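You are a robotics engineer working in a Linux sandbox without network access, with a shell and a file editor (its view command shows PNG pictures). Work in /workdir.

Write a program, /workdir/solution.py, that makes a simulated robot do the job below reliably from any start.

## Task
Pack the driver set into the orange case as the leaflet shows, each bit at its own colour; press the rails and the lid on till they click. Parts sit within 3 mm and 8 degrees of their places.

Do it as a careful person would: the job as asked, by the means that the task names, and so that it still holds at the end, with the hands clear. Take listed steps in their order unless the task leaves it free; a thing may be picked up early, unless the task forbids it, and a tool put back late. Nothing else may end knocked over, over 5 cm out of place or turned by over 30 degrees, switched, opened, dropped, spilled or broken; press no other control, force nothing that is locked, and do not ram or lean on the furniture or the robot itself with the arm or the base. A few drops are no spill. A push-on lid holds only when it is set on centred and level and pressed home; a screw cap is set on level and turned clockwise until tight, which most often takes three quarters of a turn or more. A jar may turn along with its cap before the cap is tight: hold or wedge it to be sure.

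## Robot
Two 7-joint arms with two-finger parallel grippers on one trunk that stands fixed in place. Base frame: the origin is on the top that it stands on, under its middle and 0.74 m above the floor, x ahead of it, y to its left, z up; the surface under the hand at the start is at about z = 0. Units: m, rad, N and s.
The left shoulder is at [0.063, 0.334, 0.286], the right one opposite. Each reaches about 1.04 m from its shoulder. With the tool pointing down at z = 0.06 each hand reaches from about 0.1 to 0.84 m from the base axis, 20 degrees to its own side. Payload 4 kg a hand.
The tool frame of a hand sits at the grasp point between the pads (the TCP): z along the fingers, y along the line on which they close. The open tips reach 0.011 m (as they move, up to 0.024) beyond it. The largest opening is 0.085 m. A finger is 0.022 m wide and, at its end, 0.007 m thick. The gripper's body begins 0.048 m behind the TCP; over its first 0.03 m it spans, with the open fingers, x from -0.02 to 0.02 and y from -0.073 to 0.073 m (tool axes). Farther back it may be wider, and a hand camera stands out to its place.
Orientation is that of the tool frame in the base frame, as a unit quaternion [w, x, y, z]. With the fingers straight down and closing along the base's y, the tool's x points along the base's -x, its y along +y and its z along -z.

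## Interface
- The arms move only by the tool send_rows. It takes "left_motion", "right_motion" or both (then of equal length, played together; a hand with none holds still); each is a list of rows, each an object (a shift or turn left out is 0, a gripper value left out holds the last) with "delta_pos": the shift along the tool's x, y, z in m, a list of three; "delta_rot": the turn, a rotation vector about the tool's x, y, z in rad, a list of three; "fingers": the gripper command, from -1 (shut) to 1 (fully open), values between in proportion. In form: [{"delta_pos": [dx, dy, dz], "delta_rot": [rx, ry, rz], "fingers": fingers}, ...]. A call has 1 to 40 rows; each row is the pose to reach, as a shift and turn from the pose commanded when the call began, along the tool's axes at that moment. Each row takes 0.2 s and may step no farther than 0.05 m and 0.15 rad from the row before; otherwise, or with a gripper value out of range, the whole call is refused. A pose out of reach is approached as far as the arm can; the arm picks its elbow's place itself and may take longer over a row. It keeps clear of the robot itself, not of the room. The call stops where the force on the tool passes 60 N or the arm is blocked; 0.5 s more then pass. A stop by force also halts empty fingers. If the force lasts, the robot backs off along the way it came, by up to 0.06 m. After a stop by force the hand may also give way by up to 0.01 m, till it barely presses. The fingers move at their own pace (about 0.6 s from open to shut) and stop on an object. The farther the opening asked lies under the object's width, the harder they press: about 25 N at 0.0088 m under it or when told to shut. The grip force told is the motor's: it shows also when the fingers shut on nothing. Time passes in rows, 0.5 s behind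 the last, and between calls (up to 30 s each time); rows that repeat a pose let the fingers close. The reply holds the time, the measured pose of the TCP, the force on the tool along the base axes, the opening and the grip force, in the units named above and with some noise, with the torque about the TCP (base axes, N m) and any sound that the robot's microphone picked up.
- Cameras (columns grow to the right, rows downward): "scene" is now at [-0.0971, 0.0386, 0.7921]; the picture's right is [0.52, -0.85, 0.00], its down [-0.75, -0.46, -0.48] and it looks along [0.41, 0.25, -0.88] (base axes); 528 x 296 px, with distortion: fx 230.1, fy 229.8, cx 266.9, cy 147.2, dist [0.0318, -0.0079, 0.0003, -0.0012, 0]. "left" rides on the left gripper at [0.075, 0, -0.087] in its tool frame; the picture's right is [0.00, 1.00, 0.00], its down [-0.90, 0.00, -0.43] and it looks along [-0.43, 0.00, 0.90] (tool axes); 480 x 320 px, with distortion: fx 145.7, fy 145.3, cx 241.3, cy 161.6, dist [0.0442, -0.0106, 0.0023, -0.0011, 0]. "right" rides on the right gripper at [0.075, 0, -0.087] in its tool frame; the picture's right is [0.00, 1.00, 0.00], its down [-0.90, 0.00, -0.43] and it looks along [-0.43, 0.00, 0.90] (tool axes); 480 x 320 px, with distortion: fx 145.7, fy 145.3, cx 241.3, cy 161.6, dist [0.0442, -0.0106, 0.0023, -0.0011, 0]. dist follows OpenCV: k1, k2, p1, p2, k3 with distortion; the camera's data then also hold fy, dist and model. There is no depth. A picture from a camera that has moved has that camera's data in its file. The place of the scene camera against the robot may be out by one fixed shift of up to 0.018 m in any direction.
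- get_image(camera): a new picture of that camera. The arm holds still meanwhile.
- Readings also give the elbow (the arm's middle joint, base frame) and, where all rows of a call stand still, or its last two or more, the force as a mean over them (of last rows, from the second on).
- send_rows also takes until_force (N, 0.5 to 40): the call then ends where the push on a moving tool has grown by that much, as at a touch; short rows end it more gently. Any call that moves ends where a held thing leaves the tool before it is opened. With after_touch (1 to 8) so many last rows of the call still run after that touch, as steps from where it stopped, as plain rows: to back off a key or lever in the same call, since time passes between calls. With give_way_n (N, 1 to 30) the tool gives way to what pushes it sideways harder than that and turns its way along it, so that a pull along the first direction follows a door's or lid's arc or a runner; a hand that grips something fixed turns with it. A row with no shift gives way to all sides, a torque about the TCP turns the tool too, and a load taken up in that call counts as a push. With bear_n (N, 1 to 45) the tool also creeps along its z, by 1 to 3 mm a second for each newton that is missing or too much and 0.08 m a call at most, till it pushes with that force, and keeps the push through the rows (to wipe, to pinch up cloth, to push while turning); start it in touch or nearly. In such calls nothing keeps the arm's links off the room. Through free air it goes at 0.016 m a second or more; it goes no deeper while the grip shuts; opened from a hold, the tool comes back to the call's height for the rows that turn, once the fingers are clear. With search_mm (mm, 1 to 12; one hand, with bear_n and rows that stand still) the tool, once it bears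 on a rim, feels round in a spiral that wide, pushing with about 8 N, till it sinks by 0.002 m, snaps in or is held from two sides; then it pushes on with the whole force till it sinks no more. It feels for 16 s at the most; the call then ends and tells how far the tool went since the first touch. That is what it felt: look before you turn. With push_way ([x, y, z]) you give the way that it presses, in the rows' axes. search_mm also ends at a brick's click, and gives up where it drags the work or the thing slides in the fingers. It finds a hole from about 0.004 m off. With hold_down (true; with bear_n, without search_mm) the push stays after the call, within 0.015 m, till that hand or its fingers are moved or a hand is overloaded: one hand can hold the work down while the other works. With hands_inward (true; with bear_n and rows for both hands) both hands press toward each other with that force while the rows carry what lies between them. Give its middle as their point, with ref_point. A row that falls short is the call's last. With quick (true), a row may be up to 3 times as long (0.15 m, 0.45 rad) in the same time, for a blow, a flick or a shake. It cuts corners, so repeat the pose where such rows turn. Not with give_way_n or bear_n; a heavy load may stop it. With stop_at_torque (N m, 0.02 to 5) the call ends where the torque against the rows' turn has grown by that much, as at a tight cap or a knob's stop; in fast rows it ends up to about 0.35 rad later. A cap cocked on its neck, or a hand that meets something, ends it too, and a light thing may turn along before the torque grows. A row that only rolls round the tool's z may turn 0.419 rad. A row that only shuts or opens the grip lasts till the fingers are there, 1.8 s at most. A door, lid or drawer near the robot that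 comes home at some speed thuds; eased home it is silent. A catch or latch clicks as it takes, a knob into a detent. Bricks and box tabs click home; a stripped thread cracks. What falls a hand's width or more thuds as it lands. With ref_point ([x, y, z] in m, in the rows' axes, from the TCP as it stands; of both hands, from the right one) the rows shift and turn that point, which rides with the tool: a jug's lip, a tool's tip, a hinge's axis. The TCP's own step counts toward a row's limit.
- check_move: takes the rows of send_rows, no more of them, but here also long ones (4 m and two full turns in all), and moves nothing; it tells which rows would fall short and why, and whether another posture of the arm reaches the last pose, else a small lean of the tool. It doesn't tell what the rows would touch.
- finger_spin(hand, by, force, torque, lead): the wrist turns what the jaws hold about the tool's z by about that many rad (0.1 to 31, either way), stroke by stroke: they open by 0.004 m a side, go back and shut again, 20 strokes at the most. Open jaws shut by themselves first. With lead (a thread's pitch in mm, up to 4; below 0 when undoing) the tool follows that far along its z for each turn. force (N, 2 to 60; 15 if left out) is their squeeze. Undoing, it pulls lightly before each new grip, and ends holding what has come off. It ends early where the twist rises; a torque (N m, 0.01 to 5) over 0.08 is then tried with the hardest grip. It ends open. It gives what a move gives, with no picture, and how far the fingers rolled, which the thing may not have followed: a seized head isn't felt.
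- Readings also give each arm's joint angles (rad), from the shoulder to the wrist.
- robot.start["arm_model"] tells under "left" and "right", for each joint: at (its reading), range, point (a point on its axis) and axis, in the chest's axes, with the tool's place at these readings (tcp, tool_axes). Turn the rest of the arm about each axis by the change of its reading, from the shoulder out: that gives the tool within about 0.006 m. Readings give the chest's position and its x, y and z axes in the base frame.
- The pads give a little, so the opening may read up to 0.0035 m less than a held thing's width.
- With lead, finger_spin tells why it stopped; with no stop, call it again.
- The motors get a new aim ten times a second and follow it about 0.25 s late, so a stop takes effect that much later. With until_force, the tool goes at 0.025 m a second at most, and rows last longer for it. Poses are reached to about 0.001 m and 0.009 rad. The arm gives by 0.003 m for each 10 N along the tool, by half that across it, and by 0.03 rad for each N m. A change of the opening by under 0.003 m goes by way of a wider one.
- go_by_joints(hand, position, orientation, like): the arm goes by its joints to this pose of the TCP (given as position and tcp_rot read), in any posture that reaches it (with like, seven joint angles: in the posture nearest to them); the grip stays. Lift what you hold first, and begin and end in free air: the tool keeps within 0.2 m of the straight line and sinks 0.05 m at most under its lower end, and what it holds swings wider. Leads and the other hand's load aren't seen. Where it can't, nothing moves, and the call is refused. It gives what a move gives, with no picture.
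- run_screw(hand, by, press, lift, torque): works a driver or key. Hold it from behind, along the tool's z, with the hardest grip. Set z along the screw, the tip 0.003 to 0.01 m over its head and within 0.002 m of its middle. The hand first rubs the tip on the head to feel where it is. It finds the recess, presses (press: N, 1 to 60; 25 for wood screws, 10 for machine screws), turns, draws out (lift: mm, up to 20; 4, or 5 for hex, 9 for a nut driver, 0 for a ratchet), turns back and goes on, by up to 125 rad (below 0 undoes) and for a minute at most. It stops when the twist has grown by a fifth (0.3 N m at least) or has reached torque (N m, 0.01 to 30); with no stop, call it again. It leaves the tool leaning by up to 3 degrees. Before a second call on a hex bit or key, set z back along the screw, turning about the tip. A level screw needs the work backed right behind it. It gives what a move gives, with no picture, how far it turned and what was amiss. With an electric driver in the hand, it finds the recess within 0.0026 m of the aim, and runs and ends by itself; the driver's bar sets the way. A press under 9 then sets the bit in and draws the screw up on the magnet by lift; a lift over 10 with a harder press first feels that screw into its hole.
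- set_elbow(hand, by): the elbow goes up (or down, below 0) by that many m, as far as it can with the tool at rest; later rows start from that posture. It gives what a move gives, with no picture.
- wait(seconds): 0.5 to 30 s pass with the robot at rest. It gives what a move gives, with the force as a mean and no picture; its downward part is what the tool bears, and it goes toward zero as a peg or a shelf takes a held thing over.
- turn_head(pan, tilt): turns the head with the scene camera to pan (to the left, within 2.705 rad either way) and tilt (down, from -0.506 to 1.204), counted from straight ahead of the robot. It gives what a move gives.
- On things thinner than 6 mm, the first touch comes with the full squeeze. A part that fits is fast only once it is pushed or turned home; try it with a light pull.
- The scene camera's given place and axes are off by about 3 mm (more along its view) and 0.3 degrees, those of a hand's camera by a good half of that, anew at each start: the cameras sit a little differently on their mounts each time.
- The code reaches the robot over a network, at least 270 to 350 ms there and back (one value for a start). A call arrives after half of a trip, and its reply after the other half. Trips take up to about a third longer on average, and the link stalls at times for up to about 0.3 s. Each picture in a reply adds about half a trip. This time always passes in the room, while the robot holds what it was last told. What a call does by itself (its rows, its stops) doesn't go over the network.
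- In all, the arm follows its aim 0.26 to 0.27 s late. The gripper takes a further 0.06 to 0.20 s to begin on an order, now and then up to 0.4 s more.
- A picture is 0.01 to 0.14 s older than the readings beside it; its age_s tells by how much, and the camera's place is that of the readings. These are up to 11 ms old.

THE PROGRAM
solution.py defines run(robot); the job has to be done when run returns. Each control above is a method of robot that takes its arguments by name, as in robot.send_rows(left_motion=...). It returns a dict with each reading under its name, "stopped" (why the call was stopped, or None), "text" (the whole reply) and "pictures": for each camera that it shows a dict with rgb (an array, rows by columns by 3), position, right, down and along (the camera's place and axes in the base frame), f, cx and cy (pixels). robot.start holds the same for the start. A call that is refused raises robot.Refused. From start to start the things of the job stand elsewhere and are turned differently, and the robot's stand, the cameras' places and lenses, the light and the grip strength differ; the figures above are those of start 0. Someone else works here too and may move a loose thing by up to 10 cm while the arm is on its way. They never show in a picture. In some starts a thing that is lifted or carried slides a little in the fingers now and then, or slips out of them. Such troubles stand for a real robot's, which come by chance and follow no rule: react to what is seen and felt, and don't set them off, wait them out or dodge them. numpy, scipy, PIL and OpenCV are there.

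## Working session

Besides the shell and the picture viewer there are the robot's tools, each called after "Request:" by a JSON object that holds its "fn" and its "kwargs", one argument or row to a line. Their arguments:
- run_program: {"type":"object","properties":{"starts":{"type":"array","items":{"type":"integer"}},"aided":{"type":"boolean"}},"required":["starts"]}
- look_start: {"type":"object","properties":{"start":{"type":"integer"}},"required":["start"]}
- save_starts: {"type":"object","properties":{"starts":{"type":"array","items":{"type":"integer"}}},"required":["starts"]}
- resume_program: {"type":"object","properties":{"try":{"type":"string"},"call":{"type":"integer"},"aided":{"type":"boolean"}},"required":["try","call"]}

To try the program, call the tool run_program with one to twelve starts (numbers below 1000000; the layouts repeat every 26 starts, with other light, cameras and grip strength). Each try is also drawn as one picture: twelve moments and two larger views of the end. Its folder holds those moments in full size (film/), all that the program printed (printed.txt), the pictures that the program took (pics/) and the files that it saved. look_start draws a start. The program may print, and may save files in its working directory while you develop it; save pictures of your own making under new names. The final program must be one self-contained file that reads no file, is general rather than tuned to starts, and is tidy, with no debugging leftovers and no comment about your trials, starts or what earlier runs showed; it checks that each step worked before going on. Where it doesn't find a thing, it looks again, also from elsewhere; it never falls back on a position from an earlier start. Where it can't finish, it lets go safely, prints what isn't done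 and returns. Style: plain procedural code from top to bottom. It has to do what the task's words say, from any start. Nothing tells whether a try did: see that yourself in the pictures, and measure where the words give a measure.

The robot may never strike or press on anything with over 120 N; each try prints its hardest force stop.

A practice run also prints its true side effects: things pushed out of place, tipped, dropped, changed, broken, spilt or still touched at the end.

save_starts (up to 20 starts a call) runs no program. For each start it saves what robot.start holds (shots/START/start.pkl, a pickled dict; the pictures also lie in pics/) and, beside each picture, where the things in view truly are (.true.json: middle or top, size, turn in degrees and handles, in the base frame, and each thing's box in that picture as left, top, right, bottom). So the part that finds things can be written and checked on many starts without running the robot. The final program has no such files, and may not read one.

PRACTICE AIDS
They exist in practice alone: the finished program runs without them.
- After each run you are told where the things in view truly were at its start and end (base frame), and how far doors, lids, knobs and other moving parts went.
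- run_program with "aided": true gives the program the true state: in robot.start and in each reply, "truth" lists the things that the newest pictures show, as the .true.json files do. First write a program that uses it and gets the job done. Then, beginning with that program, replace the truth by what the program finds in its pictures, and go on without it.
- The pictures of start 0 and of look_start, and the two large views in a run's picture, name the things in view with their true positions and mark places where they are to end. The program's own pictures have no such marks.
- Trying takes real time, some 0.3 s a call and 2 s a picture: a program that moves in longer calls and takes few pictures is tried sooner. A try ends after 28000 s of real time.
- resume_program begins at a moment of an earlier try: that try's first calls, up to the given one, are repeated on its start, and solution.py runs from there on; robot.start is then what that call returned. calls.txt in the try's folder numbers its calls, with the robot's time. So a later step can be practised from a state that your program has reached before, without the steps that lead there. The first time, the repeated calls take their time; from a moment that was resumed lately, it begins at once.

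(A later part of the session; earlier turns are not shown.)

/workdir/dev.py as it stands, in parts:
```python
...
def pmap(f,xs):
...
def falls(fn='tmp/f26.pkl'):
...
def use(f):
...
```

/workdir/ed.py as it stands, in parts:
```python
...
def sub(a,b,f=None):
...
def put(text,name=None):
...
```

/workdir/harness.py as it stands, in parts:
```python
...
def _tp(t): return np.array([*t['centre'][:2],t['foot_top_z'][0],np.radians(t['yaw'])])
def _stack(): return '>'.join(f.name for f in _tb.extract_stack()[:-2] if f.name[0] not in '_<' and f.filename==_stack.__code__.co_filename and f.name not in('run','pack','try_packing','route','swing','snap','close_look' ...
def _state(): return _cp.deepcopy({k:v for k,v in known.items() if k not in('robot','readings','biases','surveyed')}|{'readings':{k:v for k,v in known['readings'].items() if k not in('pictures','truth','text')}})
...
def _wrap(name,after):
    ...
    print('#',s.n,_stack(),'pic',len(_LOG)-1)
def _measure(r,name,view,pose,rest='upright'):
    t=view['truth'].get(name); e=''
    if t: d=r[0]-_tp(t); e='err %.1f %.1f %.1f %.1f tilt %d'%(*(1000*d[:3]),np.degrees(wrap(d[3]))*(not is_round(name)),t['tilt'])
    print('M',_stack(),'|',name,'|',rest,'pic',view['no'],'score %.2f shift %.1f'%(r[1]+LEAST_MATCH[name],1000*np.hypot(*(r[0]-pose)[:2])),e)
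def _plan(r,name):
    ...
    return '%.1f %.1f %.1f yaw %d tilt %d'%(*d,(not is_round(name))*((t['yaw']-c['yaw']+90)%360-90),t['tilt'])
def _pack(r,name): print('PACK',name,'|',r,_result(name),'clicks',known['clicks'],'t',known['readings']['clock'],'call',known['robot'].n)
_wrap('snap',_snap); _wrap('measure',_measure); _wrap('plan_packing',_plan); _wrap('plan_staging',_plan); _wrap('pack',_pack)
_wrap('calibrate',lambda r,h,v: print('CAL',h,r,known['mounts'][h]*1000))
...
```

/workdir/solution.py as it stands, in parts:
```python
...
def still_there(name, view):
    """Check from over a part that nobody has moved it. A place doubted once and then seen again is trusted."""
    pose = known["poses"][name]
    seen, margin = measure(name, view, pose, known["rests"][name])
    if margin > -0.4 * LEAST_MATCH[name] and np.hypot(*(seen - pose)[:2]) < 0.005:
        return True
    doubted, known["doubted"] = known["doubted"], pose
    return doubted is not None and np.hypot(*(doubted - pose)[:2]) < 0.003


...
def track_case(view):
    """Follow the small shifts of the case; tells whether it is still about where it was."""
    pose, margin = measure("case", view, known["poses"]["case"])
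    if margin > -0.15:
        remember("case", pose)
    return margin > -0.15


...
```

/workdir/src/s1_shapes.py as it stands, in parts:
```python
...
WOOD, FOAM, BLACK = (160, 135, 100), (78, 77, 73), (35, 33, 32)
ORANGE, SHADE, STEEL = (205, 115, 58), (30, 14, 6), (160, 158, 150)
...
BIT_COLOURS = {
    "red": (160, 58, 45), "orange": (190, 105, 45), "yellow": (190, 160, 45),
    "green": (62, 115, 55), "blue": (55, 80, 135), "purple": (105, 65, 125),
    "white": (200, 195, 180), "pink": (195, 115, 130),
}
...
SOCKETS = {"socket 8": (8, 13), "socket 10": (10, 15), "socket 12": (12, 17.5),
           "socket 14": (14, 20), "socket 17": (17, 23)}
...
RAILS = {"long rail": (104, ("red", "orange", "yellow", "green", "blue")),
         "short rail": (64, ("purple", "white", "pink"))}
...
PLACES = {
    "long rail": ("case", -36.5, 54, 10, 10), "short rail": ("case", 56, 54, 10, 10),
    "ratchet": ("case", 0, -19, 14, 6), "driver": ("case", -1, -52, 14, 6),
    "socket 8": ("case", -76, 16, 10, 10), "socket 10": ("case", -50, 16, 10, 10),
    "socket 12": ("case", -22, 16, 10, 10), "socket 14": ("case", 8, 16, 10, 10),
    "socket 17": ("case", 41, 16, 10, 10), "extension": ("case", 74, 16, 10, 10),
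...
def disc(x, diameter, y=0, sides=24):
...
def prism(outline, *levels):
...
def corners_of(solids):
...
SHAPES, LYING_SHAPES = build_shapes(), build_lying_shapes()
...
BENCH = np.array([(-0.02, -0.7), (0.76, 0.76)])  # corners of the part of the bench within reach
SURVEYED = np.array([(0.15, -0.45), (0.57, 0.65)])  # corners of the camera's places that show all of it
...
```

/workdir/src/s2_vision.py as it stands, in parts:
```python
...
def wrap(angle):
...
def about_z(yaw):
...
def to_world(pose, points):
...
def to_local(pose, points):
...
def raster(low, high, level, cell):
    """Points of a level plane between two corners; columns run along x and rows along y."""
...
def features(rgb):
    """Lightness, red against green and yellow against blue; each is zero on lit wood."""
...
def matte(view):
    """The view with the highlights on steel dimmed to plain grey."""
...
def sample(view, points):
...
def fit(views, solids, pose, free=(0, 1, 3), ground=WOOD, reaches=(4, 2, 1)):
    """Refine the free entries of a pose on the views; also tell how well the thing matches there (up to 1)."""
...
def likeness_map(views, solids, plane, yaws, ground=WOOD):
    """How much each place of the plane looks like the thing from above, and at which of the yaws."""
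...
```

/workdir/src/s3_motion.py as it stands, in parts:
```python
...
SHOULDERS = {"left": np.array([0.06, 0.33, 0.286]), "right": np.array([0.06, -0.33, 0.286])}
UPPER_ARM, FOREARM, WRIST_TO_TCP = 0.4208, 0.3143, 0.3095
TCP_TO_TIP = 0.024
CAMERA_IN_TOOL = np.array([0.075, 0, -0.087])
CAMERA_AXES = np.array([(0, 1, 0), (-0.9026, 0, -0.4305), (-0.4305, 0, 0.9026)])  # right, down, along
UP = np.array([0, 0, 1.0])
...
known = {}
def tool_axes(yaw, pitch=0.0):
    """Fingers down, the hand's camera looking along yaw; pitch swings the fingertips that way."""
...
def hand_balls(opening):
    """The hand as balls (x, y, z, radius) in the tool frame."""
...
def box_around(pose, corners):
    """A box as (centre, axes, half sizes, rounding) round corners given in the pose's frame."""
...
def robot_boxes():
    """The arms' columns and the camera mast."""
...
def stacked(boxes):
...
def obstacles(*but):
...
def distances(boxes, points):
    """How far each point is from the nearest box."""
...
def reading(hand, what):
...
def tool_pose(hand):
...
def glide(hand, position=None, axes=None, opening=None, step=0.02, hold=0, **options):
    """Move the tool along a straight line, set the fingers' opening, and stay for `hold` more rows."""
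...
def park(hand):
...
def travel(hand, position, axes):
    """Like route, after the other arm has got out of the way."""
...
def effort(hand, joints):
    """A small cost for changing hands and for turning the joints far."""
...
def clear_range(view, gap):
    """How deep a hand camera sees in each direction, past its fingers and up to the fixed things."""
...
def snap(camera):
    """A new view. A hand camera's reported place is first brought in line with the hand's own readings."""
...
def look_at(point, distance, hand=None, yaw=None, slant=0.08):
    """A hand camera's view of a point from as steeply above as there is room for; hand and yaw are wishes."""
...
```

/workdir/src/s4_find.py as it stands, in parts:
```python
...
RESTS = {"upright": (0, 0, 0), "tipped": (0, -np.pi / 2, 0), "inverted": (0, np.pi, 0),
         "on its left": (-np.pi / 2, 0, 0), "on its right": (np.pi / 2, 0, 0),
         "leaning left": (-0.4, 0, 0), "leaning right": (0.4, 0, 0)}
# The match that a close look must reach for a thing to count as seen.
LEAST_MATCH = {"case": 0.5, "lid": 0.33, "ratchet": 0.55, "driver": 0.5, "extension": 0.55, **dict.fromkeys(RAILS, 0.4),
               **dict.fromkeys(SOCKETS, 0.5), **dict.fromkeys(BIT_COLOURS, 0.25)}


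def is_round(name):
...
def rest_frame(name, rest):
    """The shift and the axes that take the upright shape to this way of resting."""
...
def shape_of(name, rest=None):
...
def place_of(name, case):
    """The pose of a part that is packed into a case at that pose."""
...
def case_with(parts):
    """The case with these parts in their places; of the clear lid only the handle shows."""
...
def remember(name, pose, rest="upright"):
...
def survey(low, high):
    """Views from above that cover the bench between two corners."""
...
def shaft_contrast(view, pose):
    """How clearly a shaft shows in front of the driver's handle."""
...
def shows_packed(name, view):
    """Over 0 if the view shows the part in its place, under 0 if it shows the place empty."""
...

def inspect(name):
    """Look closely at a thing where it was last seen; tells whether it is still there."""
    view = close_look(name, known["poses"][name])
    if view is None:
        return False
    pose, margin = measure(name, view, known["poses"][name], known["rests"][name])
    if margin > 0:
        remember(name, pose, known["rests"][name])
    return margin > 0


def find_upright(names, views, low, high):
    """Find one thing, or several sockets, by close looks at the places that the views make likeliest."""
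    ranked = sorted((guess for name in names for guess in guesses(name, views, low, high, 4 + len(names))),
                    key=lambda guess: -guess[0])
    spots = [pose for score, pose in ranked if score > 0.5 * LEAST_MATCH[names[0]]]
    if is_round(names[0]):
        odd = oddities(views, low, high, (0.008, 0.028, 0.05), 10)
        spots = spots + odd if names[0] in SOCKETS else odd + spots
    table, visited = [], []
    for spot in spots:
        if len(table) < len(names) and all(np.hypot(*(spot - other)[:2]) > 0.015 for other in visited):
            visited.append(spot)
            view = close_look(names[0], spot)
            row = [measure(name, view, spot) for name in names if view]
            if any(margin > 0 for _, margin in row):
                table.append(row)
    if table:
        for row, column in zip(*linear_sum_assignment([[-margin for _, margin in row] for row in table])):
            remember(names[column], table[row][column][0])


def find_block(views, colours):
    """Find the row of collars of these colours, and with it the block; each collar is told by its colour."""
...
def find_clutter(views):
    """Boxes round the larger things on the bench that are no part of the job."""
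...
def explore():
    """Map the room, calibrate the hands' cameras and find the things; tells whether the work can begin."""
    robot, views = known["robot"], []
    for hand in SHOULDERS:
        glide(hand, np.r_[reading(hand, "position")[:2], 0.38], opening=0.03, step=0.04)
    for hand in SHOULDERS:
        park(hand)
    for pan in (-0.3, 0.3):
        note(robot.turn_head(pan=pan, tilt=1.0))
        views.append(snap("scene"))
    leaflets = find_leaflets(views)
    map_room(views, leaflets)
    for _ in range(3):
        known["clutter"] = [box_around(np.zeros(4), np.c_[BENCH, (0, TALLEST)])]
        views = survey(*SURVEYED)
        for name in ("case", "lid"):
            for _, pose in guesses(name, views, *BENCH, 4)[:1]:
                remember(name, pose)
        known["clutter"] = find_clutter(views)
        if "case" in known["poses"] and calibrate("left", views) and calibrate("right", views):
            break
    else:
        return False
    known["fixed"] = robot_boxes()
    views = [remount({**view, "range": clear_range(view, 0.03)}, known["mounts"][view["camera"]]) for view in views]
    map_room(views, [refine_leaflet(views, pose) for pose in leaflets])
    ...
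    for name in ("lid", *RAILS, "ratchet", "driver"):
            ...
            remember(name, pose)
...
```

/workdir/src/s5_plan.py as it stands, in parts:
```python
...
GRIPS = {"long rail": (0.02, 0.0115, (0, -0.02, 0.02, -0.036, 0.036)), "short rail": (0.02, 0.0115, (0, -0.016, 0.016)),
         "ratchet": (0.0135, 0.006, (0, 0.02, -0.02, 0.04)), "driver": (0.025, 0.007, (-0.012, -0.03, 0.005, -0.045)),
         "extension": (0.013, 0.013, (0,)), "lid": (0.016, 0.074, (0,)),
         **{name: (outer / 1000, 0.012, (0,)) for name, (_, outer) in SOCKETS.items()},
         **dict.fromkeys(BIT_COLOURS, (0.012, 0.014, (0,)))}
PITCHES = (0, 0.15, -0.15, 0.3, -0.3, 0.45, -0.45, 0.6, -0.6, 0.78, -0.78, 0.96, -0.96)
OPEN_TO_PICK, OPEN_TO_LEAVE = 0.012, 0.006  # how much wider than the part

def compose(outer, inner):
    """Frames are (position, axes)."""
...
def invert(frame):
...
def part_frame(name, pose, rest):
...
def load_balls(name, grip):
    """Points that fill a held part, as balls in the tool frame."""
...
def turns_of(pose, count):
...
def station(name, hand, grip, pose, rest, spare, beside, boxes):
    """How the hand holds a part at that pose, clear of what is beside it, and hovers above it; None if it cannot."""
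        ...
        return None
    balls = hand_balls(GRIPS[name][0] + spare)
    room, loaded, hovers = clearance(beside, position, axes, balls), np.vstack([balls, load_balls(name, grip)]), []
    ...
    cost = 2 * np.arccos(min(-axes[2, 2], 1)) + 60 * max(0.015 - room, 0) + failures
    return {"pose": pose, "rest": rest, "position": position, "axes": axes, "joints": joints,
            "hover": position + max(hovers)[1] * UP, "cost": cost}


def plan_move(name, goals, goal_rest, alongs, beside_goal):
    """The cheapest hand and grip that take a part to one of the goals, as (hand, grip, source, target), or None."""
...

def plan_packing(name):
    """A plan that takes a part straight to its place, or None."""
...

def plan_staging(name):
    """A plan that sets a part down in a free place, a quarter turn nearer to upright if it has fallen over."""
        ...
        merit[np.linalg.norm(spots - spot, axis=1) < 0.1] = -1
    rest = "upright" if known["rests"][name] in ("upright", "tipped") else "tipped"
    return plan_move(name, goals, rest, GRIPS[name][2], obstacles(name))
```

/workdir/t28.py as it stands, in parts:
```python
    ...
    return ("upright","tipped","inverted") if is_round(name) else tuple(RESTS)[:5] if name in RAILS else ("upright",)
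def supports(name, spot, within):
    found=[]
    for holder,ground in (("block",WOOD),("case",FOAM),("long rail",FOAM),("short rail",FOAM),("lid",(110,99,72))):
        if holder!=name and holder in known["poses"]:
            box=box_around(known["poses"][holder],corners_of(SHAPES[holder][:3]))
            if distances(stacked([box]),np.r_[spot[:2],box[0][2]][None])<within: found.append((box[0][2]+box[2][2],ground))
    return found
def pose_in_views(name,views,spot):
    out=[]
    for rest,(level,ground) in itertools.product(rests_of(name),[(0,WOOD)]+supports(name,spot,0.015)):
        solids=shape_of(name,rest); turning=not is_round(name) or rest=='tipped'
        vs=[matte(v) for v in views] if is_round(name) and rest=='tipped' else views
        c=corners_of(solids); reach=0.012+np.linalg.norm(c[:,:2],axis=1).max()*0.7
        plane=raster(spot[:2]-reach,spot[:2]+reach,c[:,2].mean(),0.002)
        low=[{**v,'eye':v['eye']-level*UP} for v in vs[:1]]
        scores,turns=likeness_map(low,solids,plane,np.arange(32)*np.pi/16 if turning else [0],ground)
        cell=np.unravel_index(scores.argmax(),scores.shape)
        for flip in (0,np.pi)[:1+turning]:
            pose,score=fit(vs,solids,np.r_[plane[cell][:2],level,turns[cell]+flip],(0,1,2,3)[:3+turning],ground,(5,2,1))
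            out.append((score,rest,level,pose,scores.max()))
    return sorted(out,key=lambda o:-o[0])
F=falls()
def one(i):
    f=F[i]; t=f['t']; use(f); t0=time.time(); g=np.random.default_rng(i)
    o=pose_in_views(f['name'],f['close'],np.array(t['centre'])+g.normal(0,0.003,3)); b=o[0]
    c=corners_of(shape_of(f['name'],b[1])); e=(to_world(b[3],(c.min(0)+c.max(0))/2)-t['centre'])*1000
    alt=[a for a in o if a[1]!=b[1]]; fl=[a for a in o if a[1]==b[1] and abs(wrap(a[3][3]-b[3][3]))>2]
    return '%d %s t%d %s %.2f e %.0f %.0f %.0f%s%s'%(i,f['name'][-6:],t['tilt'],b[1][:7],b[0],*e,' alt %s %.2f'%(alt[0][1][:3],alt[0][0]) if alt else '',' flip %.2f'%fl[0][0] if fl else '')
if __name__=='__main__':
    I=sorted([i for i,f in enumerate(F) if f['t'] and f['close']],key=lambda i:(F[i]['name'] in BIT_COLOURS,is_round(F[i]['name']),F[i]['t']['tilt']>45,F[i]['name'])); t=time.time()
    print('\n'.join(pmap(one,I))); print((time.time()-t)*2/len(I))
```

```bash
cd /workdir && export OMP_NUM_THREADS=1; cat > t34.py <<'P'
from t28 import *
import t23
def hue(name,views,pose,rest):
    shift,axes=part_frame(name,pose,rest); ring=(shift+prism(disc(0,9.4),27)@axes.T)[None]
    _,red,yellow=np.median(features(np.vstack([sample(v,ring)[0][0] for v in views])),0)
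    _,r,y=features(BIT_COLOURS[name]); return np.degrees(np.angle(complex(red,yellow)/complex(r,y))),np.hypot(red,yellow)
R={n:[[],[],[]] for n in BIT_COLOURS}
for run,s,n,t,p,v in t23.D:
    if n in BIT_COLOURS:
        v={**v,'rgb':np.float32(v['rgb'])}; q=fit([v],SHAPES[n],t,(0,1))[0]; R[n][s=='pick'].append(hue(n,[v],q,'upright'))
for f in F:
    n=f['name']
    if n in BIT_COLOURS and f['t']:
        use(f); b=pose_in_views(n,f['close'],np.array(f['t']['centre']))[0]; R[n][2].append(hue(n,f['close'],b[3],b[1]))
for n in R: print(n,*[' | %d..%d sat %.2f'%(min(a)[0],max(a)[0],min(x[1] for x in a)) for a in R[n] if a])
P
python t34.py; python seg.py 016_start18 "socket 17" 60 'F|let_go|PACK' | cut -c1-140 | tail -8
```

```text
red  | -3..10 sat 0.41  | 8..17 sat 0.46  | 2..9 sat 0.52
orange  | -7..3 sat 0.42  | -2..4 sat 0.45  | -2..5 sat 0.54
yellow  | -2..0 sat 0.41  | -5..-3 sat 0.51  | -3..-2 sat 0.50
green  | -9..10 sat 0.26  | -36..-3 sat 0.21  | -18..-9 sat 0.30
blue  | -1..3 sat 0.51  | 0..7 sat 0.29  | -1..4 sat 0.53
purple  | -7..6 sat 0.36  | 13..36 sat 0.22  | -4..4 sat 0.43
white  | -1..2 sat 0.23  | -175..5 sat 0.01  | 0..1 sat 0.25
pink  | -7..13 sat 0.28  | 25..53 sat 0.24
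275 insert>let_go r 646.4 [.3907 .1059 .0784] [-.3 .0 .4] .0288 
276 insert>let_go r 647.5 [.3904 .1055 .0856] [.7 .6 -.2] .0288 
PACK socket 17 | True -45.9 37.9 -2.0 yaw 0 tilt 90 clicks 0 t 647.5 call 277
```

```bash
cd /workdir && export OMP_NUM_THREADS=1; python - <<'P'
from ed import *
sub('''# The match that a close look must reach for a thing to count as seen.
''','''# The match that a close look must reach for a thing to count as seen, fallen over and upright.
LEAST_MATCH_FALLEN = 0.27
''')
sub("**dict.fromkeys(BIT_COLOURS, 0.25)}","""**dict.fromkeys(BIT_COLOURS, 0.25)}
# The colour that tells a part from the bench, where it is not steel's.
TINTS = {"lid": BLACK, "ratchet": (175, 58, 46), "driver": (45, 100, 90), **dict.fromkeys(RAILS, BLACK), **BIT_COLOURS}""")
put('''
def supports(name, spot, within):
    """What a part may rest on within this distance of a spot, as (height, colour), the bench first."""
    found = [(0.0, WOOD)]
    for holder in ("block", "case", *RAILS, "lid"):
        if holder != name and holder in known["poses"]:
            box = box_around(known["poses"][holder], corners_of(SHAPES[holder][:3]))
            if distances(stacked([box]), np.r_[spot[:2], box[0][2]][None]) < within:
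                found.append((box[0][2] + box[2][2], WOOD if holder in ("block", "lid") else FOAM))
    return found


def has_own_colour(name, view, pose, rest):
    """Whether a bit's collar, seen from above, has no other bit's hue rather than its own; true of all other things."""
    if name not in BIT_COLOURS:
        return True
    foot, axes = part_frame(name, pose, rest)
    _, red, yellow = np.median(features(sample(view, foot + prism(disc(0, 9.4), 27)[None] @ axes.T)[0][0]), 0)
    errors = {colour: abs(np.angle(complex(red, yellow) / complex(*features(rgb)[1:]))) for colour, rgb in BIT_COLOURS.items()}
    return errors[name] < min(errors.values()) + 0.15 and np.hypot(red, yellow) > 0.12


def measure(name, views, pose, rest="upright"):
    """The thing's pose in close views, and by how much its match there exceeds the least one asked.

    One view leaves the height as given.
    """
    solids = case_with(known["packed"]) if name == "case" else shape_of(name, rest)
    lying = is_round(name) and rest == "tipped"
    views = [matte(view) if lying else view for view in views]
    free = [0, 1] + [2] * (len(views) > 1) + [3] * (lying or not is_round(name))
    ground = [colour for level, colour in supports(name, pose, 0) if level < max(pose[2], 0) + 0.013][-1]
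    pose, score = fit(views, solids, pose, free, ground)
    if name == "driver":
        reverse = np.r_[to_world(pose, (-0.042, 0, 0)), pose[3] + np.pi]
        if shaft_contrast(views[0], reverse) > shaft_contrast(views[0], pose):
            pose, score = fit(views, solids, reverse, free, ground)
    least = LEAST_MATCH[name] if rest == "upright" else LEAST_MATCH_FALLEN
    return pose, score - least * (1 if ground == WOOD else 0.75)
''','measure')
put('''
def inspect(name):
    """Look closely at a thing where it was last seen; tells whether it is still there."""
    pose, rest = known["poses"][name], known["rests"][name]
    view = close_look(name, pose)
    if view is None:
        return False
    pose, margin = measure(name, [view], pose, rest)
    there = margin > 0 and has_own_colour(name, view, pose, rest)
    if there:
        remember(name, pose, rest)
    return there
''')
sub("measure(name, view, spot) for","measure(name, [view], spot) for")
sub('measure(name, view, pose, known["rests"][name])','measure(name, [view], pose, known["rests"][name])')
sub('measure("case", view, known','measure("case", [view], known')
put('''
def close_look(name, pose, yaw=None):
    height, distance = (0.07, 0.21) if name in ("lid", "case") else (0.025, 0.165)
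    return look_at(pose[:3] + height * UP, distance, yaw=yaw)
''')
put('''
def search_upright(name, last):
    """Find a thing that somebody has moved: round its last pose, else anywhere on the bench."""
    areas = [SURVEYED] if last is None else [np.clip(last[:2] + [[-0.09], [0.09]], *SURVEYED), SURVEYED]
    for low, high in areas:
        views = survey(low, high)
        low, high = np.clip([low - 0.2, high + 0.2], *BENCH)
        if views and name in BIT_COLOURS:
            find_block(views, [colour for colour in BIT_COLOURS if colour not in known["packed"]])
            if name in known["poses"] and not inspect(name):
                del known["poses"][name]
        elif views:
            find_upright([name], views, low, high)
        if name in known["poses"]:
            return True
    return False


def rough_pose(name, rest, view, spot, level, ground):
    """Where near a spot, on a support of this height and colour, the view looks most like the part."""
    solids, lying = shape_of(name, rest), is_round(name) and rest == "tipped"
    size = np.linalg.norm(corners_of(solids)[:, :2], axis=1).max()
    marks, ground = (solids[1:3], solids[0][0]) if name == "lid" else (solids, ground)
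    plane = raster(spot[:2] - 2 * size - 0.02, spot[:2] + 2 * size + 0.02, corners_of(marks)[:, 2].mean(), 0.002)
    view = {**(matte(view) if lying else view), "eye": view["eye"] - level * UP}
    yaws = np.arange(40) * np.pi / 20 if lying or not is_round(name) else [0]
    scores, turns = likeness_map([view], marks, plane, yaws, ground)
    near = np.linalg.norm(plane[..., :2] - spot[:2], axis=-1) < size + 0.01
    cell = np.unravel_index((scores + near).argmax(), scores.shape)
    return np.r_[plane[cell][:2], level, turns[cell]]


def settle(name, pose, rest):
    """The pose let down onto its support or into a hole there, and how far its height was from that."""
    top = supports(name, pose, 0)[-1][0]
    depth = PLACES[name][4] / 1000 if top > 0.019 else 0.01
    level = min([top] if rest == "tipped" else [top, max(top - depth, 0)], key=lambda z: abs(z - pose[2]))
    gap = abs(level - pose[2])
    return np.r_[pose[:2], level if gap < 0.004 else max(pose[2], 0), pose[3]], gap


def likeliest_rest(name, views, spot):
    """How a part that has fallen near a spot lies there, as (margin, pose, rest); the first view is from above."""
    rests = list(RESTS)[:5 if name in RAILS else 2 if name == "extension" else 3 if is_round(name) else 1]
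    others = [known["poses"][other] for other in known["packed"] if is_round(other) == is_round(name)]
    options = [(-1.0, None, None)]
    for rest, (level, ground) in itertools.product(rests, supports(name, spot, 0.015)):
        rough = rough_pose(name, rest, views[0], spot, level, ground)
        for start in turns_of(rough, 1 if is_round(name) and rest != "tipped" else 2):
            pose, margin = measure(name, views, start, rest)
            pose, gap = settle(name, pose, rest)
            if has_own_colour(name, views[0], pose, rest) and all(np.linalg.norm((pose - other)[:3]) > 0.008 for other in others):
                options.append((margin - 10 * min(gap, 0.006), pose, rest))
    return max(options, key=lambda option: option[0] + (option[2] == "upright") * (LEAST_MATCH[name] - LEAST_MATCH_FALLEN))


def examine(name, spot):
    """Look at a spot from above and from four sides for a part that may rest there in any way."""
    views = [close_look(name, np.r_[spot[:2], supports(name, spot, 0)[-1][0]])]
    margin, pose, _ = likeliest_rest(name, views, spot) if views[0] else (-1, None, None)
    if margin < -0.1:
        return False
    heading = np.arctan2(*views[0]["axes"][0, 1::-1])
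    for side, turn in ((0, 1), (2, 1), (1, 0), (3, 0)):
        aside = to_world(np.r_[pose[:3], heading + side * np.pi / 2], (0.085, 0, 0))
        views.append(close_look(name, aside, heading + turn * np.pi / 2))
    margin, pose, rest = likeliest_rest(name, [view for view in views if view], pose)
    if margin > 0:
        remember(name, pose, rest)
    return margin > 0


def newcomers(name, before, after):
    """Spots where something of the part's colour has turned up between two views from one place, plainest first."""
    plane = raster(after["eye"][:2] - 0.25, after["eye"][:2] + 0.25, 0.015, 0.002)
    (old, shown), (new, also) = sample(before, plane), sample(after, plane)
    shown = cv2.erode(np.uint8(shown & also), np.ones((5, 5))) > 0
    old *= np.median(new[shown], 0) / np.median(old[shown], 0)
    old, new = (features(cv2.GaussianBlur(rgb, (0, 0), 0.8)) for rgb in (old, new))
    change = np.linalg.norm(new - np.clip(new, cv2.erode(old, None), cv2.dilate(old, None)), axis=-1)
    tints, wanted = new * (0.3, 1, 1), features(TINTS.get(name, STEEL)) * (0.3, 1, 1)
    strength = np.linalg.norm(tints, axis=-1) + 1e-6
    alike = np.maximum(tints @ wanted / strength / np.linalg.norm(wanted), 0)
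    if before is not known["case view"] and known["packed"]:
        shown &= (abs(to_local(known["poses"]["case"], plane)[..., :2]) > (0.1, 0.08)).any(-1)
    scores = cv2.GaussianBlur(np.float32(np.clip(strength * alike ** 2 - 0.05, 0, change) * shown), (0, 0), 2.5)
    spots = []
    while len(spots) < 3 and scores.max() > 0.035:
        spots.append(plane[np.unravel_index(scores.argmax(), scores.shape)])
        scores[np.linalg.norm(plane - spots[-1], axis=-1) < 0.035] = 0
    return spots


def search_fallen(name, point):
    """Find a fallen part by what has changed since earlier views, beginning with those nearest to a point."""
    earlier = [known["case view"]] * bool(known["packed"]) + known["surveyed"]
    examined = []
    for before in sorted(earlier, key=lambda view: np.hypot(*(view["eye"] - point)[:2])):
        hand = before["camera"]
        if travel(hand, *before["tool"]) and glide(hand, opening=LOOKING_GAP):
            for spot in newcomers(name, before, snap(hand)):
                if all(np.linalg.norm(spot - other) > 0.012 for other in examined):
                    examined.append(spot)
                    if examine(name, spot):
                        return True
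    return False


def locate(name):
    """Make sure where a thing is and how it rests: where it was last seen, else wherever it has got to."""
    last, fell_at = known["poses"].get(name), known["strayed"].get(name)
    if last is not None and (inspect(name) if fell_at is None else examine(name, last)):
        return True
    known["poses"].pop(name, None)
    if fell_at is not None:
        return search_fallen(name, fell_at) or search_upright(name, last)
    return search_upright(name, last) or name in PLACES and last is not None and search_fallen(name, last[:3])
''','locate')
sub("opening=0.03, step=0.04","opening=LOOKING_GAP, step=0.04")
s=open('src/s4_find.py').read().replace('clear_range(view, 0.03)','clear_range(view, LOOKING_GAP)'); open('src/s4_find.py','w').write(s)
sub('''TCP_TO_TIP = 0.024
''','''TCP_TO_TIP = 0.024
LOOKING_GAP = 0.03  # the fingers' opening for views that are compared with each other
''')
# ---- planning
sub("OPEN_TO_PICK, OPEN_TO_LEAVE = 0.012, 0.006  # how much wider than the part","WIDE, NARROW = 0.012, 0.0045  # how much wider than a part the fingers open")
put('''
def grip_frame(name, rest, aside, yaw, pitch):
    """The tool in the part's own frame: as deep over the part as the fingertips' lowest corner allows."""
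    resting, axes = rest_frame(name, rest), tool_axes(yaw, pitch)
    spot = (resting[0] + resting[1] @ (0, 0, GRIPS[name][1] + 0.008)) * (np.cos(yaw) ** 2, 0, 1)
    spot += about_z(yaw % np.pi) @ (aside, 0, 0)
    corner, middle = np.array([0.011 * np.sign(pitch), 0, TCP_TO_TIP]), np.array([0, 0, TCP_TO_TIP - 0.008])
    share = min(1, min(0.008, spot[2] - 0.0015) / (axes[2] @ (middle - corner)))
    return compose(invert(resting), (spot - axes @ (corner + share * (middle - corner)), axes))


def width_in(name, grip):
    """A part's width between the fingers: its length if they hold it by its ends."""
    return corners_of(SHAPES[name])[:, 2].max() if abs(grip[1][2, 1]) > 0.5 else GRIPS[name][0]
''')
sub("balls = hand_balls(GRIPS[name][0] + spare)","opening = width_in(name, grip) + spare\n    balls = hand_balls(opening)")
sub('''"joints": joints,
''','''"joints": joints, "opening": opening,
''')
put('''
def plan_move(name, goals, goal_rest, asides, beside_goal):
    """The cheapest hand and grip that take a part to one of the goals, as (hand, grip, source, target), or None."""
    pose, rest, boxes = known["poses"][name], known["rests"][name], obstacles(name)
    starts = [(at, rest) for at in turns_of(pose, 24 if is_round(name) and rest != "tipped" else 1)]
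    if len(asides) > 1 and rest == "upright" and not is_round(name):
        starts += [(pose, "leaning left"), (pose, "leaning right")]
    yaws = np.arange(0, 4, 1 if rest == goal_rest == "tipped" else 2) * np.pi / 2
    beside = obstacles(name, "block", "case") if pose[2] > 0.005 else boxes
    best, least = None, np.inf
    for spare, pitch, aside, hand, yaw in itertools.product((WIDE, NARROW), PITCHES, asides, SHOULDERS, yaws):
        awkward = 25 * abs(aside - asides[0]) + abs(np.sin(yaw)) + 2 * (spare == NARROW)
        if awkward + 2 * abs(pitch) >= least:
            continue
        grip = grip_frame(name, rest, aside, yaw, pitch)
        sources = [station(name, hand, grip, *start, spare, beside, boxes) for start in starts]
        targets = [station(name, hand, grip, at, goal_rest, NARROW, beside_goal, boxes) for at in goals if any(sources)]
        for source, target in itertools.product(filter(None, sources), filter(None, targets)):
            cost = awkward + source["cost"] + target["cost"] + effort(hand, source["joints"])
            cost += 0.05 * abs(source["joints"] - target["joints"]).max()
            if cost < least:
                best, least = (hand, grip, source, target), cost
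    return best


def plan_packing(name):
    """A plan that takes a part straight to its place, or None. A long part that is off the bench may lie askew."""
    if known["rests"][name] != "upright" or known["poses"][name][2] > 0 and not is_round(name):
        return None
    goals = turns_of(place_of(name, known["poses"]["case"]), 2 if is_round(name) or name == "lid" else 1)
    plan = plan_move(name, goals, "upright", GRIPS[name][2][:1], obstacles(name, "case", *known["packed"]))
    return plan if plan and plan[3]["axes"][2, 2] < -np.cos(0.35) else None
''','plan_move')
s=open('src/s5_plan.py').read(); i=s.rindex('def plan_packing'); j=s.index('def plan_staging'); open('src/s5_plan.py','w').write(s[:i]+s[j:])
sub('''    rest = "upright" if known["rests"][name] in ("upright", "tipped") else "tipped"
    return plan_move(name, goals, rest, GRIPS[name][2], obstacles(name))
''','''    rest, boxes = known["rests"][name], obstacles(name)
    can_turn = rest != "upright" and known["poses"][name][2] == 0
    turned = can_turn and plan_move(name, goals, "upright" if rest == "tipped" else "tipped", (0,), boxes)
    return turned or plan_move(name, goals, rest, GRIPS[name][2], boxes)
''')
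sub('''"extension": (0.013, 0.013, (0,)), "lid": (0.016, 0.074, (0,)),
         **{name: (outer / 1000, 0.012, (0,)) for name, (_, outer) in SOCKETS.items()},
         **dict.fromkeys(BIT_COLOURS, (0.012, 0.014, (0,)))}''','''"extension": (0.013, 0.013, (0, -0.006, 0.006)), "lid": (0.016, 0.074, (0,)),
         **{name: (outer / 1000, 0.012, (0, -0.006, 0.006)) for name, (_, outer) in SOCKETS.items()},
         **dict.fromkeys(BIT_COLOURS, (0.012, 0.014, (0, -0.006, 0.006)))}''')
P
cat > src/s6_job.py <<'P'


# ---------------------------------------------------------------- handling a part

SEATED = 0.0025  # a part that gets this near to the floor of its pocket is in
LONGEST_SLIDE = 0.016  # a part that has slid farther down in the fingers is taken up anew
TRIES = 12  # at one part, before the others have their turn


def holds(hand):
    """Whether the part is still in the fingers; if not, it is to be sought along the way that the hand came."""
    name = known["held"]
    if name and reading(hand, "gripper_width") < 0.004:
        print(f"The {name} has slipped out of the fingers.")
        known.update(held=None, load=np.zeros((0, 4)))
        known["strayed"][name] = (2 * reading(hand, "position") + known["poses"][name][:3]) / 3
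        glide(hand, reading(hand, "position") + 0.03 * UP, opening=LOOKING_GAP)
    return known["held"] is not None


def let_go(hand, stop):
    glide(hand, opening=stop["opening"])
    known.update(held=None, load=np.zeros((0, 4)))
    glide(hand, np.r_[known["aims"][hand][0][:2], stop["hover"][2]], step=0.01)


def give_up_on(hand, stop):
    known["failures"].append((hand, stop["position"], stop["axes"]))


def sort_out_socket(name, width):
    """The socket in the fingers has another one's width, so the two were mixed up."""
    for other in SOCKETS:
        if other != name and abs(width - GRIPS[other][0]) < 0.001 and other not in known["packed"]:
            there = known["poses"].get(other), known["rests"].get(other)
            remember(other, known["poses"].pop(name), known["rests"][name])
            if there[0] is not None:
                remember(name, *there)
            return


def still_there(name, view):
    """Check from over a part that nobody has moved it. A place doubted once and then seen again is trusted."""
    pose = known["poses"][name]
    seen, margin = measure(name, [view], pose, known["rests"][name])
    if margin > -0.4 * LEAST_MATCH[name] and np.hypot(*(seen - pose)[:2]) < 0.005:
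        return True
    doubted, known["doubted"] = known["doubted"], pose
    return doubted is not None and np.hypot(*(doubted - pose)[:2]) < 0.003


def pick(name, hand, grip, source):
    """Take a part up; gives the tool's frame in the part as it came about, or None."""
    if not travel(hand, source["hover"], source["axes"]):
        return give_up_on(hand, source)
    glide(hand, opening=source["opening"])
    if not still_there(name, snap(hand)):
        return None
    glide(hand, source["position"], step=0.005, until_force=4)
    if np.linalg.norm(reading(hand, "position") - source["position"]) > 0.003:
        glide(hand, source["hover"])
        return give_up_on(hand, source)
    glide(hand, opening=0)
    felt = reading(hand, "gripper_width")
    if abs(felt - width_in(name, grip)) > (0.0011 if name in SOCKETS else 0.0035):
        let_go(hand, source)
        if name in SOCKETS:
            sort_out_socket(name, felt)
        return give_up_on(hand, source)
    miss = (reading(hand, "position") - source["position"]) @ source["axes"]
    grip = compose(grip, (miss * (1, 0, 1), np.eye(3)))
    known.update(held=name, load=load_balls(name, grip))
    glide(hand, source["hover"], step=0.01)
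    return grip


def lower(hand, position, axes=None):
    """Go down until something is touched, at most to just under the position; gives the position reached."""
    glide(hand, position - 0.003 * UP, axes, step=0.002, until_force=3)
    return reading(hand, "position")


def feel_into_pocket(name, hand, seat, axes):
    """Lower the held part into its pocket; where it meets the rim, try where the pocket is likeliest now.

    A part that has slid down in the fingers also stops early; a touch on the rim beside the pocket tells which it is.
    """
    depth, touch = PLACES[name][4] / 1000, lower(hand, seat)
    if touch[2] < seat[2] + SEATED or not holds(hand):
        return holds(hand)
    inward = -np.sign(PLACES[name][2] or 1) * about_z(known["poses"]["case"][3])[:, 1]
    beside = seat + max(0.006, 0.3 * GRIPS[name][0]) * inward
    glide(hand, touch + (depth + 0.004) * UP, step=0.005)
    glide(hand, np.r_[beside[:2], touch[2] + depth + 0.006])
    rim = lower(hand, beside)[2]
    shifts = raster((-0.005, -0.005), (0.0051, 0.0051), 0, 0.0002)
    belief = (1 + ((shifts @ axes / (0.001, 0.0007, 0.001)) ** 2).sum(-1)) ** -2
    for _ in range(25 if rim < seat[2] + depth + LONGEST_SLIDE else 0):
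        if touch[2] < max(seat[2], rim - depth) + SEATED or not holds(hand):
            return holds(hand)
        rim = min(rim, touch[2])
        belief *= 1 - 0.95 / (1 + (np.linalg.norm((seat + shifts - touch)[..., :2], axis=-1) / 0.0007) ** 4)
        aim = seat + shifts.reshape(-1, 3)[cv2.GaussianBlur(belief, (0, 0), 2.5).argmax()]
        if reading(hand, "position")[2] < seat[2] + depth - 0.002:
            glide(hand, np.r_[reading(hand, "position")[:2], seat[2] + depth], step=0.005)
        glide(hand, np.r_[aim[:2], reading(hand, "position")[2] + 0.005], step=0.004)
        touch = lower(hand, aim)
    return False


def has_clicked(name):
    """Whether every catch that should hold with this part in place has clicked."""
    return known["clicks"] >= sum(part in RAILS or part == "lid" for part in {*known["packed"], name})


def press_home(name, hand):
    """Press harder and harder until the catches hold."""
    for force in (22, 30, 38, 45) if name == "lid" else (7, 11, 16):
        if holds(hand) and not has_clicked(name):
            glide(hand, hold=6, bear_n=force, push_way=list(-known["aims"][hand][1][2]))
    return has_clicked(name)


def track_case(view):
    """Follow the small shifts of the case; tells whether it is still about where it was."""
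    pose, margin = measure("case", [view], known["poses"]["case"])
    if margin > -0.15:
        remember("case", pose)
    return margin > -0.15


def count_as_packed(name):
    known["packed"].append(name)
    known["strayed"].pop(name, None)
    remember("case", known["poses"]["case"])


def insert(name, hand, grip, target):
    """Put the held part, which hovers over its place, into the case; if that fails it is lifted again."""
    turn = target["pose"][3] - known["poses"]["case"][3]
    if not track_case(snap(hand)):
        return
    seat, axes = compose(part_frame(name, place_of(name, known["poses"]["case"]) + (0, 0, 0, turn), "upright"), grip)
    glide(hand, np.r_[seat[:2], target["hover"][2] - 0.005], axes)
    done = holds(hand) and feel_into_pocket(name, hand, seat, axes)
    if done and (name in RAILS or name in BIT_COLOURS or name == "lid"):
        done = press_home(name, hand) or name in BIT_COLOURS
    if done:
        let_go(hand, target)
        count_as_packed(name)
    elif holds(hand):
        glide(hand, np.r_[known["aims"][hand][0][:2], target["hover"][2]], step=0.01)


def set_down(name, hand, grip, stop):
    """Stand the held part, which hovers over a free place, on what is under it."""
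    position, axes = compose(part_frame(name, stop["pose"], stop["rest"]), grip)
    lower(hand, position - 0.005 * UP, axes)
    if holds(hand):
        remember(name, stop["pose"], stop["rest"])
        known["strayed"][name] = stop["pose"][:3]
        let_go(hand, stop)


def carry(hand, stop):
    arrived = holds(hand) and travel(hand, stop["hover"], stop["axes"])
    return holds(hand) and arrived


def try_packing(name):
    """One try at a part: into its place if it can be held for that, else to a spot where it can.

    Tells whether there was a way to try.
    """
    direct = plan_packing(name)
    plan = direct or plan_staging(name)
    if not plan:
        return False
    hand, grip, source, target = plan
    grip = pick(name, hand, grip, source)
    if grip and carry(hand, target):
        (insert if direct else set_down)(name, hand, grip, target)
    if holds(hand):
        give_up_on(hand, target)
        if carry(hand, source):
            set_down(name, hand, grip, source)
        elif holds(hand):
            here = reading(hand, "position")
            known["strayed"][name] = lower(hand, here * (1, 1, 0))
            let_go(hand, {**source, "hover": here})
        locate("case")
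    return True


# ---------------------------------------------------------------- the job


def has_fallen_home(name):
    """Whether a part has come to rest in its own place, and is caught there if it has a catch."""
    pose, place = known["poses"][name], place_of(name, known["poses"]["case"])
    turn = 0 if is_round(name) else wrap(2 * (pose - place)[3]) / 2 if name == "lid" else wrap((pose - place)[3])
    return known["rests"][name] == "upright" and np.linalg.norm((pose - place)[:3]) < 0.002 and abs(turn) < 0.05 and (
        has_clicked(name) or name not in (*RAILS, "lid"))


def review():
    """Look the case over; a packed part that three views in a row miss in its place is to be sought again."""
    glide(known["hand"], opening=LOOKING_GAP)
    missing = [name for name in known["packed"] if name != "lid"]
    for aside in (0, 0.06, -0.06):
        view = close_look("case", to_world(known["poses"]["case"], (0, aside, 0)))
        if view and aside == 0:
            known["case view"] = view
        if not view or not track_case(view):
            return
        missing = [name for name in missing if shows_packed(name, view) < 0.03]
        if not missing:
            return
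    for name in missing:
        print(f"The {name} is not in its place.")
        known["packed"].remove(name)
        known["strayed"][name] = known["poses"][name][:3]


def pack(name):
    """Find a part and try to pack it; tells whether there was a way to try."""
    if not locate(name) or "case" not in known["poses"] and not locate("case"):
        return False
    if has_fallen_home(name):
        count_as_packed(name)
    elif not try_packing(name):
        return False
    if name in known["packed"]:
        review()
    return True


def press_rails_again():
    """If a rail has sprung loose, set its middle bit in once more, which presses it home."""
    for _, colours in RAILS.values():
        name = colours[len(colours) // 2]
        if not has_clicked(name):
            known["packed"].remove(name)
            try_packing(name)


def is_due(name):
    needed = PLACES if name == "lid" else [PLACES[name][0]]
    return name not in known["packed"] and all(part in (*known["packed"], "case", name) for part in needed)


def pack_all():
    tries = dict.fromkeys(PLACES, 0)
    while "lid" not in known["packed"]:
        if is_due("lid"):
            press_rails_again()
        due = [name for name in PLACES if is_due(name) and tries[name] < 2 * TRIES]
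        if not due:
            break
        name = min(due, key=lambda part: tries[part] // TRIES)
        tries[name] += 1 if pack(name) else TRIES // 2


def run(robot):
    known.update(robot=robot, readings=dict(robot.start), hand="left", held=None, load=np.zeros((0, 4)),
                 fixed=robot_boxes(), clutter=[], poses={}, rests={}, packed=[], strayed={}, failures=[], clicks=0,
                 doubted=None, case_view=None, mounts={hand: np.zeros(6) for hand in SHOULDERS},
                 biases={hand: [] for hand in SHOULDERS})
    known["aims"] = {hand: tool_pose(hand) for hand in SHOULDERS}
    if explore():
        pack_all()
    for hand in SHOULDERS:
        park(hand)
    left = [name for name in PLACES if name not in known["packed"]]
    print("Not done: " + ", ".join(left) + "." if left else "The set is packed and the lid is on.")
P
sed -i 's/known\["case view"\]/known["case_view"]/g' src/s*.py
python - <<'P'
from ed import *
sub('''    earlier = [known["case_view"]] * bool(known["packed"]) + known["surveyed"]
    examined = []
''','''    earlier, examined = filter(None, [known["case_view"], *known["surveyed"]]), []
''')
sub('''if before is not known["case_view"] and known["packed"]:''','''if known["case_view"] and before is not known["case_view"]:''')
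sub('''    known["clutter"] = find_clutter(views)
    return True
''','''    known["clutter"] = find_clutter(views)
    locate("lid")
    return True
''')
sub('''    if not locate(name) or "case" not in known["poses"] and not locate("case"):''','''    if not ("case" in known["poses"] or locate("case")) or not locate(name):''')
s=open('harness.py').read()
s=s.replace("def _measure(r,name,view,pose,rest='upright'):\n","def _measure(r,name,view,pose,rest='upright'):\n    view=view[0]\n    if 'likeliest' in _stack(): return\n")
s=s.replace("_wrap('snap',_snap);","""def _lr(r,name,views,spot):
    t=([v['truth'][name] for v in views if name in v['truth']] or [None])[-1]; e=''
    if r[2] and t: c=corners_of(shape_of(name,r[2])); e='err %.1f %.1f %.1f tilt %d'%(*(1000*(to_world(r[1],(c.min(0)+c.max(0))/2)-t['centre'])),t['tilt'])
    print('M examine |',name,'|',r[2],len(views),'pic',views[0]['no'],'margin %.2f'%r[0],r[1],e)
_wrap('likeliest_rest',_lr); _wrap('newcomers',lambda r,n,a,b: print('M new',np.round(r,3)[...,:2].tolist(),n in b['truth'] and b['truth'][n]['centre']))
_wrap('shows_packed',lambda r,n,v: r<0.08 and print('M shows',n,round(r,2),'pic',v['no']))
_wrap('snap',_snap);""")
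s=s.replace("def _pack(r,name): print('PACK',name,'|',r,","def _pack(r,name): (not r or name in known['packed']) and print('PACK',name,'|',r,").replace("'run','pack',","'run','pack_all','pack',")
open('harness.py','w').write(s)
P
cat > t35.py <<'P'
from dev import *
F=falls()
def one(i):
    f=F[i]; t=f['t']; n=f['name']; use(f); known['case_view']=None; g=np.random.default_rng(i); c0=np.array(t['centre'])
    sp=sum([newcomers(n,a,b) for a,b in zip(f['old'],f['re'])],[]); d=[np.hypot(*(s-c0)[:2]) for s in sp]; lim=0.03 if is_round(n) else 0.125 if n=='lid' else 0.065
    spot=sp[np.argmax(np.array(d)<lim)] if d and min(d)<lim else c0+g.normal(0,0.003,3)
    m1,p1,r1=likeliest_rest(n,f['close'][:1],spot)
    if p1 is None: return '%d %s none'%(i,n),n,-1,-1,-1
    m,p,r=likeliest_rest(n,f['close'],p1); c=corners_of(shape_of(n,r)); e=(to_world(p,(c.min(0)+c.max(0))/2)-c0)*1000
    others=[o for o in g.permutation(list(PLACES)) if o!=n and not(o in SOCKETS and n in SOCKETS) and o!='lid' and o not in known['packed'] and (o not in f['close'][0]['truth'] or np.linalg.norm(f['close'][0]['truth'][o]['centre']-c0)>0.1)][:3]
    neg=max([(likeliest_rest(str(o),f['close'],spot)[::2],str(o)) for o in others]+[((-1,''),'')],key=lambda x:x[0][0])
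    bad=m1<0.03 or m<0.05 or abs(e).max()>2.2 or neg[0][0]>0
    return bad and '%d %s t%d %s m1 %.2f m %.2f e %.0f %.0f %.0f new %s neg %.2f %s %s'%(i,n[-6:],t['tilt'],r,m1,m,*e,bool(d and min(d)<lim),*neg[0],neg[1]),n,m1,m,bool(d and min(d)<lim)
I=[i for i,f in enumerate(F) if f['t'] and f['close']]; R=pmap(one,I)
print('\n'.join(r[0] for r in R if r[0])); print('unseen',[i for i,r in zip(I,R) if not r[4]])
P
python t35.py
```

```text
11 cket 8 t0 upright m1 0.25 m 0.19 e -0 -0 -1 new False neg 0.04 upright blue
12 ket 10 t90 tipped m1 0.26 m 0.22 e -1 -0 -0 new True neg 0.00 tipped extension
15 ension t90 tipped m1 0.29 m 0.26 e -0 0 -0 new True neg 0.22 tipped white
16 red t90 tipped m1 0.35 m 0.36 e 0 1 -0 new True neg 0.08 inverted socket 8
18 green t90 tipped m1 0.29 m 0.26 e -3 4 -0 new True neg -0.41 upright socket 17
19 blue t0 upright m1 0.40 m 0.26 e 0 -0 4 new False neg -0.07 upright extension
20 white t90 tipped m1 0.35 m 0.36 e -0 -1 -0 new True neg 0.11 tipped extension
21 lid t0 upright m1 -0.14 m -0.23 e -78 -45 -1 new False neg -0.14 inverted socket 12
22 g rail t0 upright m1 0.14 m 0.11 e 0 0 0 new True neg 0.07 tipped socket 12
24 driver t60 upright m1 0.11 m 0.13 e -0 1 0 new True neg 0.01 inverted socket 8
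28 red t90 tipped m1 0.23 m 0.24 e 2 -5 -0 new True neg -0.10 tipped socket 17
29 orange t90 tipped m1 0.37 m 0.39 e -0 2 -0 new True neg 0.02 inverted long rail
30 yellow t0 upright m1 0.24 m 0.15 e 1 -0 -7 new False neg -0.09 tipped extension
31 green t90 tipped m1 0.30 m 0.32 e -1 1 -0 new True neg 0.03 tipped purple
32 blue t0 upright m1 0.35 m 0.21 e -0 0 5 new True neg -0.06 tipped orange
33 white t90 tipped m1 0.34 m 0.30 e 1 1 -0 new False neg 0.20 tipped blue
34 g rail t0 upright m1 0.21 m 0.16 e 1 -0 0 new True neg 0.03 upright blue
39 ension t90 tipped m1 0.08 m 0.13 e -1 1 -0 new True neg 0.11 tipped white
41 orange t90 tipped m1 0.33 m 0.32 e 1 1 -0 new True neg 0.17 tipped extension
46 lid t11 upright m1 -0.05 m -0.14 e 56 -15 2 new True neg 0.05 inverted short rail
47 g rail t90 on its right m1 0.19 m 0.22 e -1 0 0 new True neg 0.03 inverted socket 17
51 ket 10 t90 tipped m1 0.19 m 0.13 e 1 0 -0 new True neg 0.03 tipped white
59 lid t0 upright m1 -0.09 m 0.20 e -0 1 -1 new True neg -0.19 inverted socket 10
61 driver t120 upright m1 0.15 m 0.16 e 1 0 0 new True neg 0.01 tipped extension
69 atchet t0 upright m1 -0.11 m -0.15 e 3 -52 -1 new True neg -0.27 upright driver
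70 driver t180 upright m1 0.10 m 0.13 e -1 -0 0 new True neg 0.01 tipped extension
74 ension t90 tipped m1 -0.11 m 0.19 e -1 0 -0 new True neg 0.25 tipped white
78 green t0 upright m1 0.25 m 0.24 e -1 0 0 new False neg 0.08 inverted socket 8
80 lid t0 upright m1 -0.17 m -0.15 e 79 6 -1 new True neg -0.26 inverted blue
unseen [2, 4, 11, 14, 19, 21, 26, 30, 33, 38, 43, 45, 48, 50, 52, 56, 57, 58, 62, 64, 66, 71, 77, 78, 79]
```

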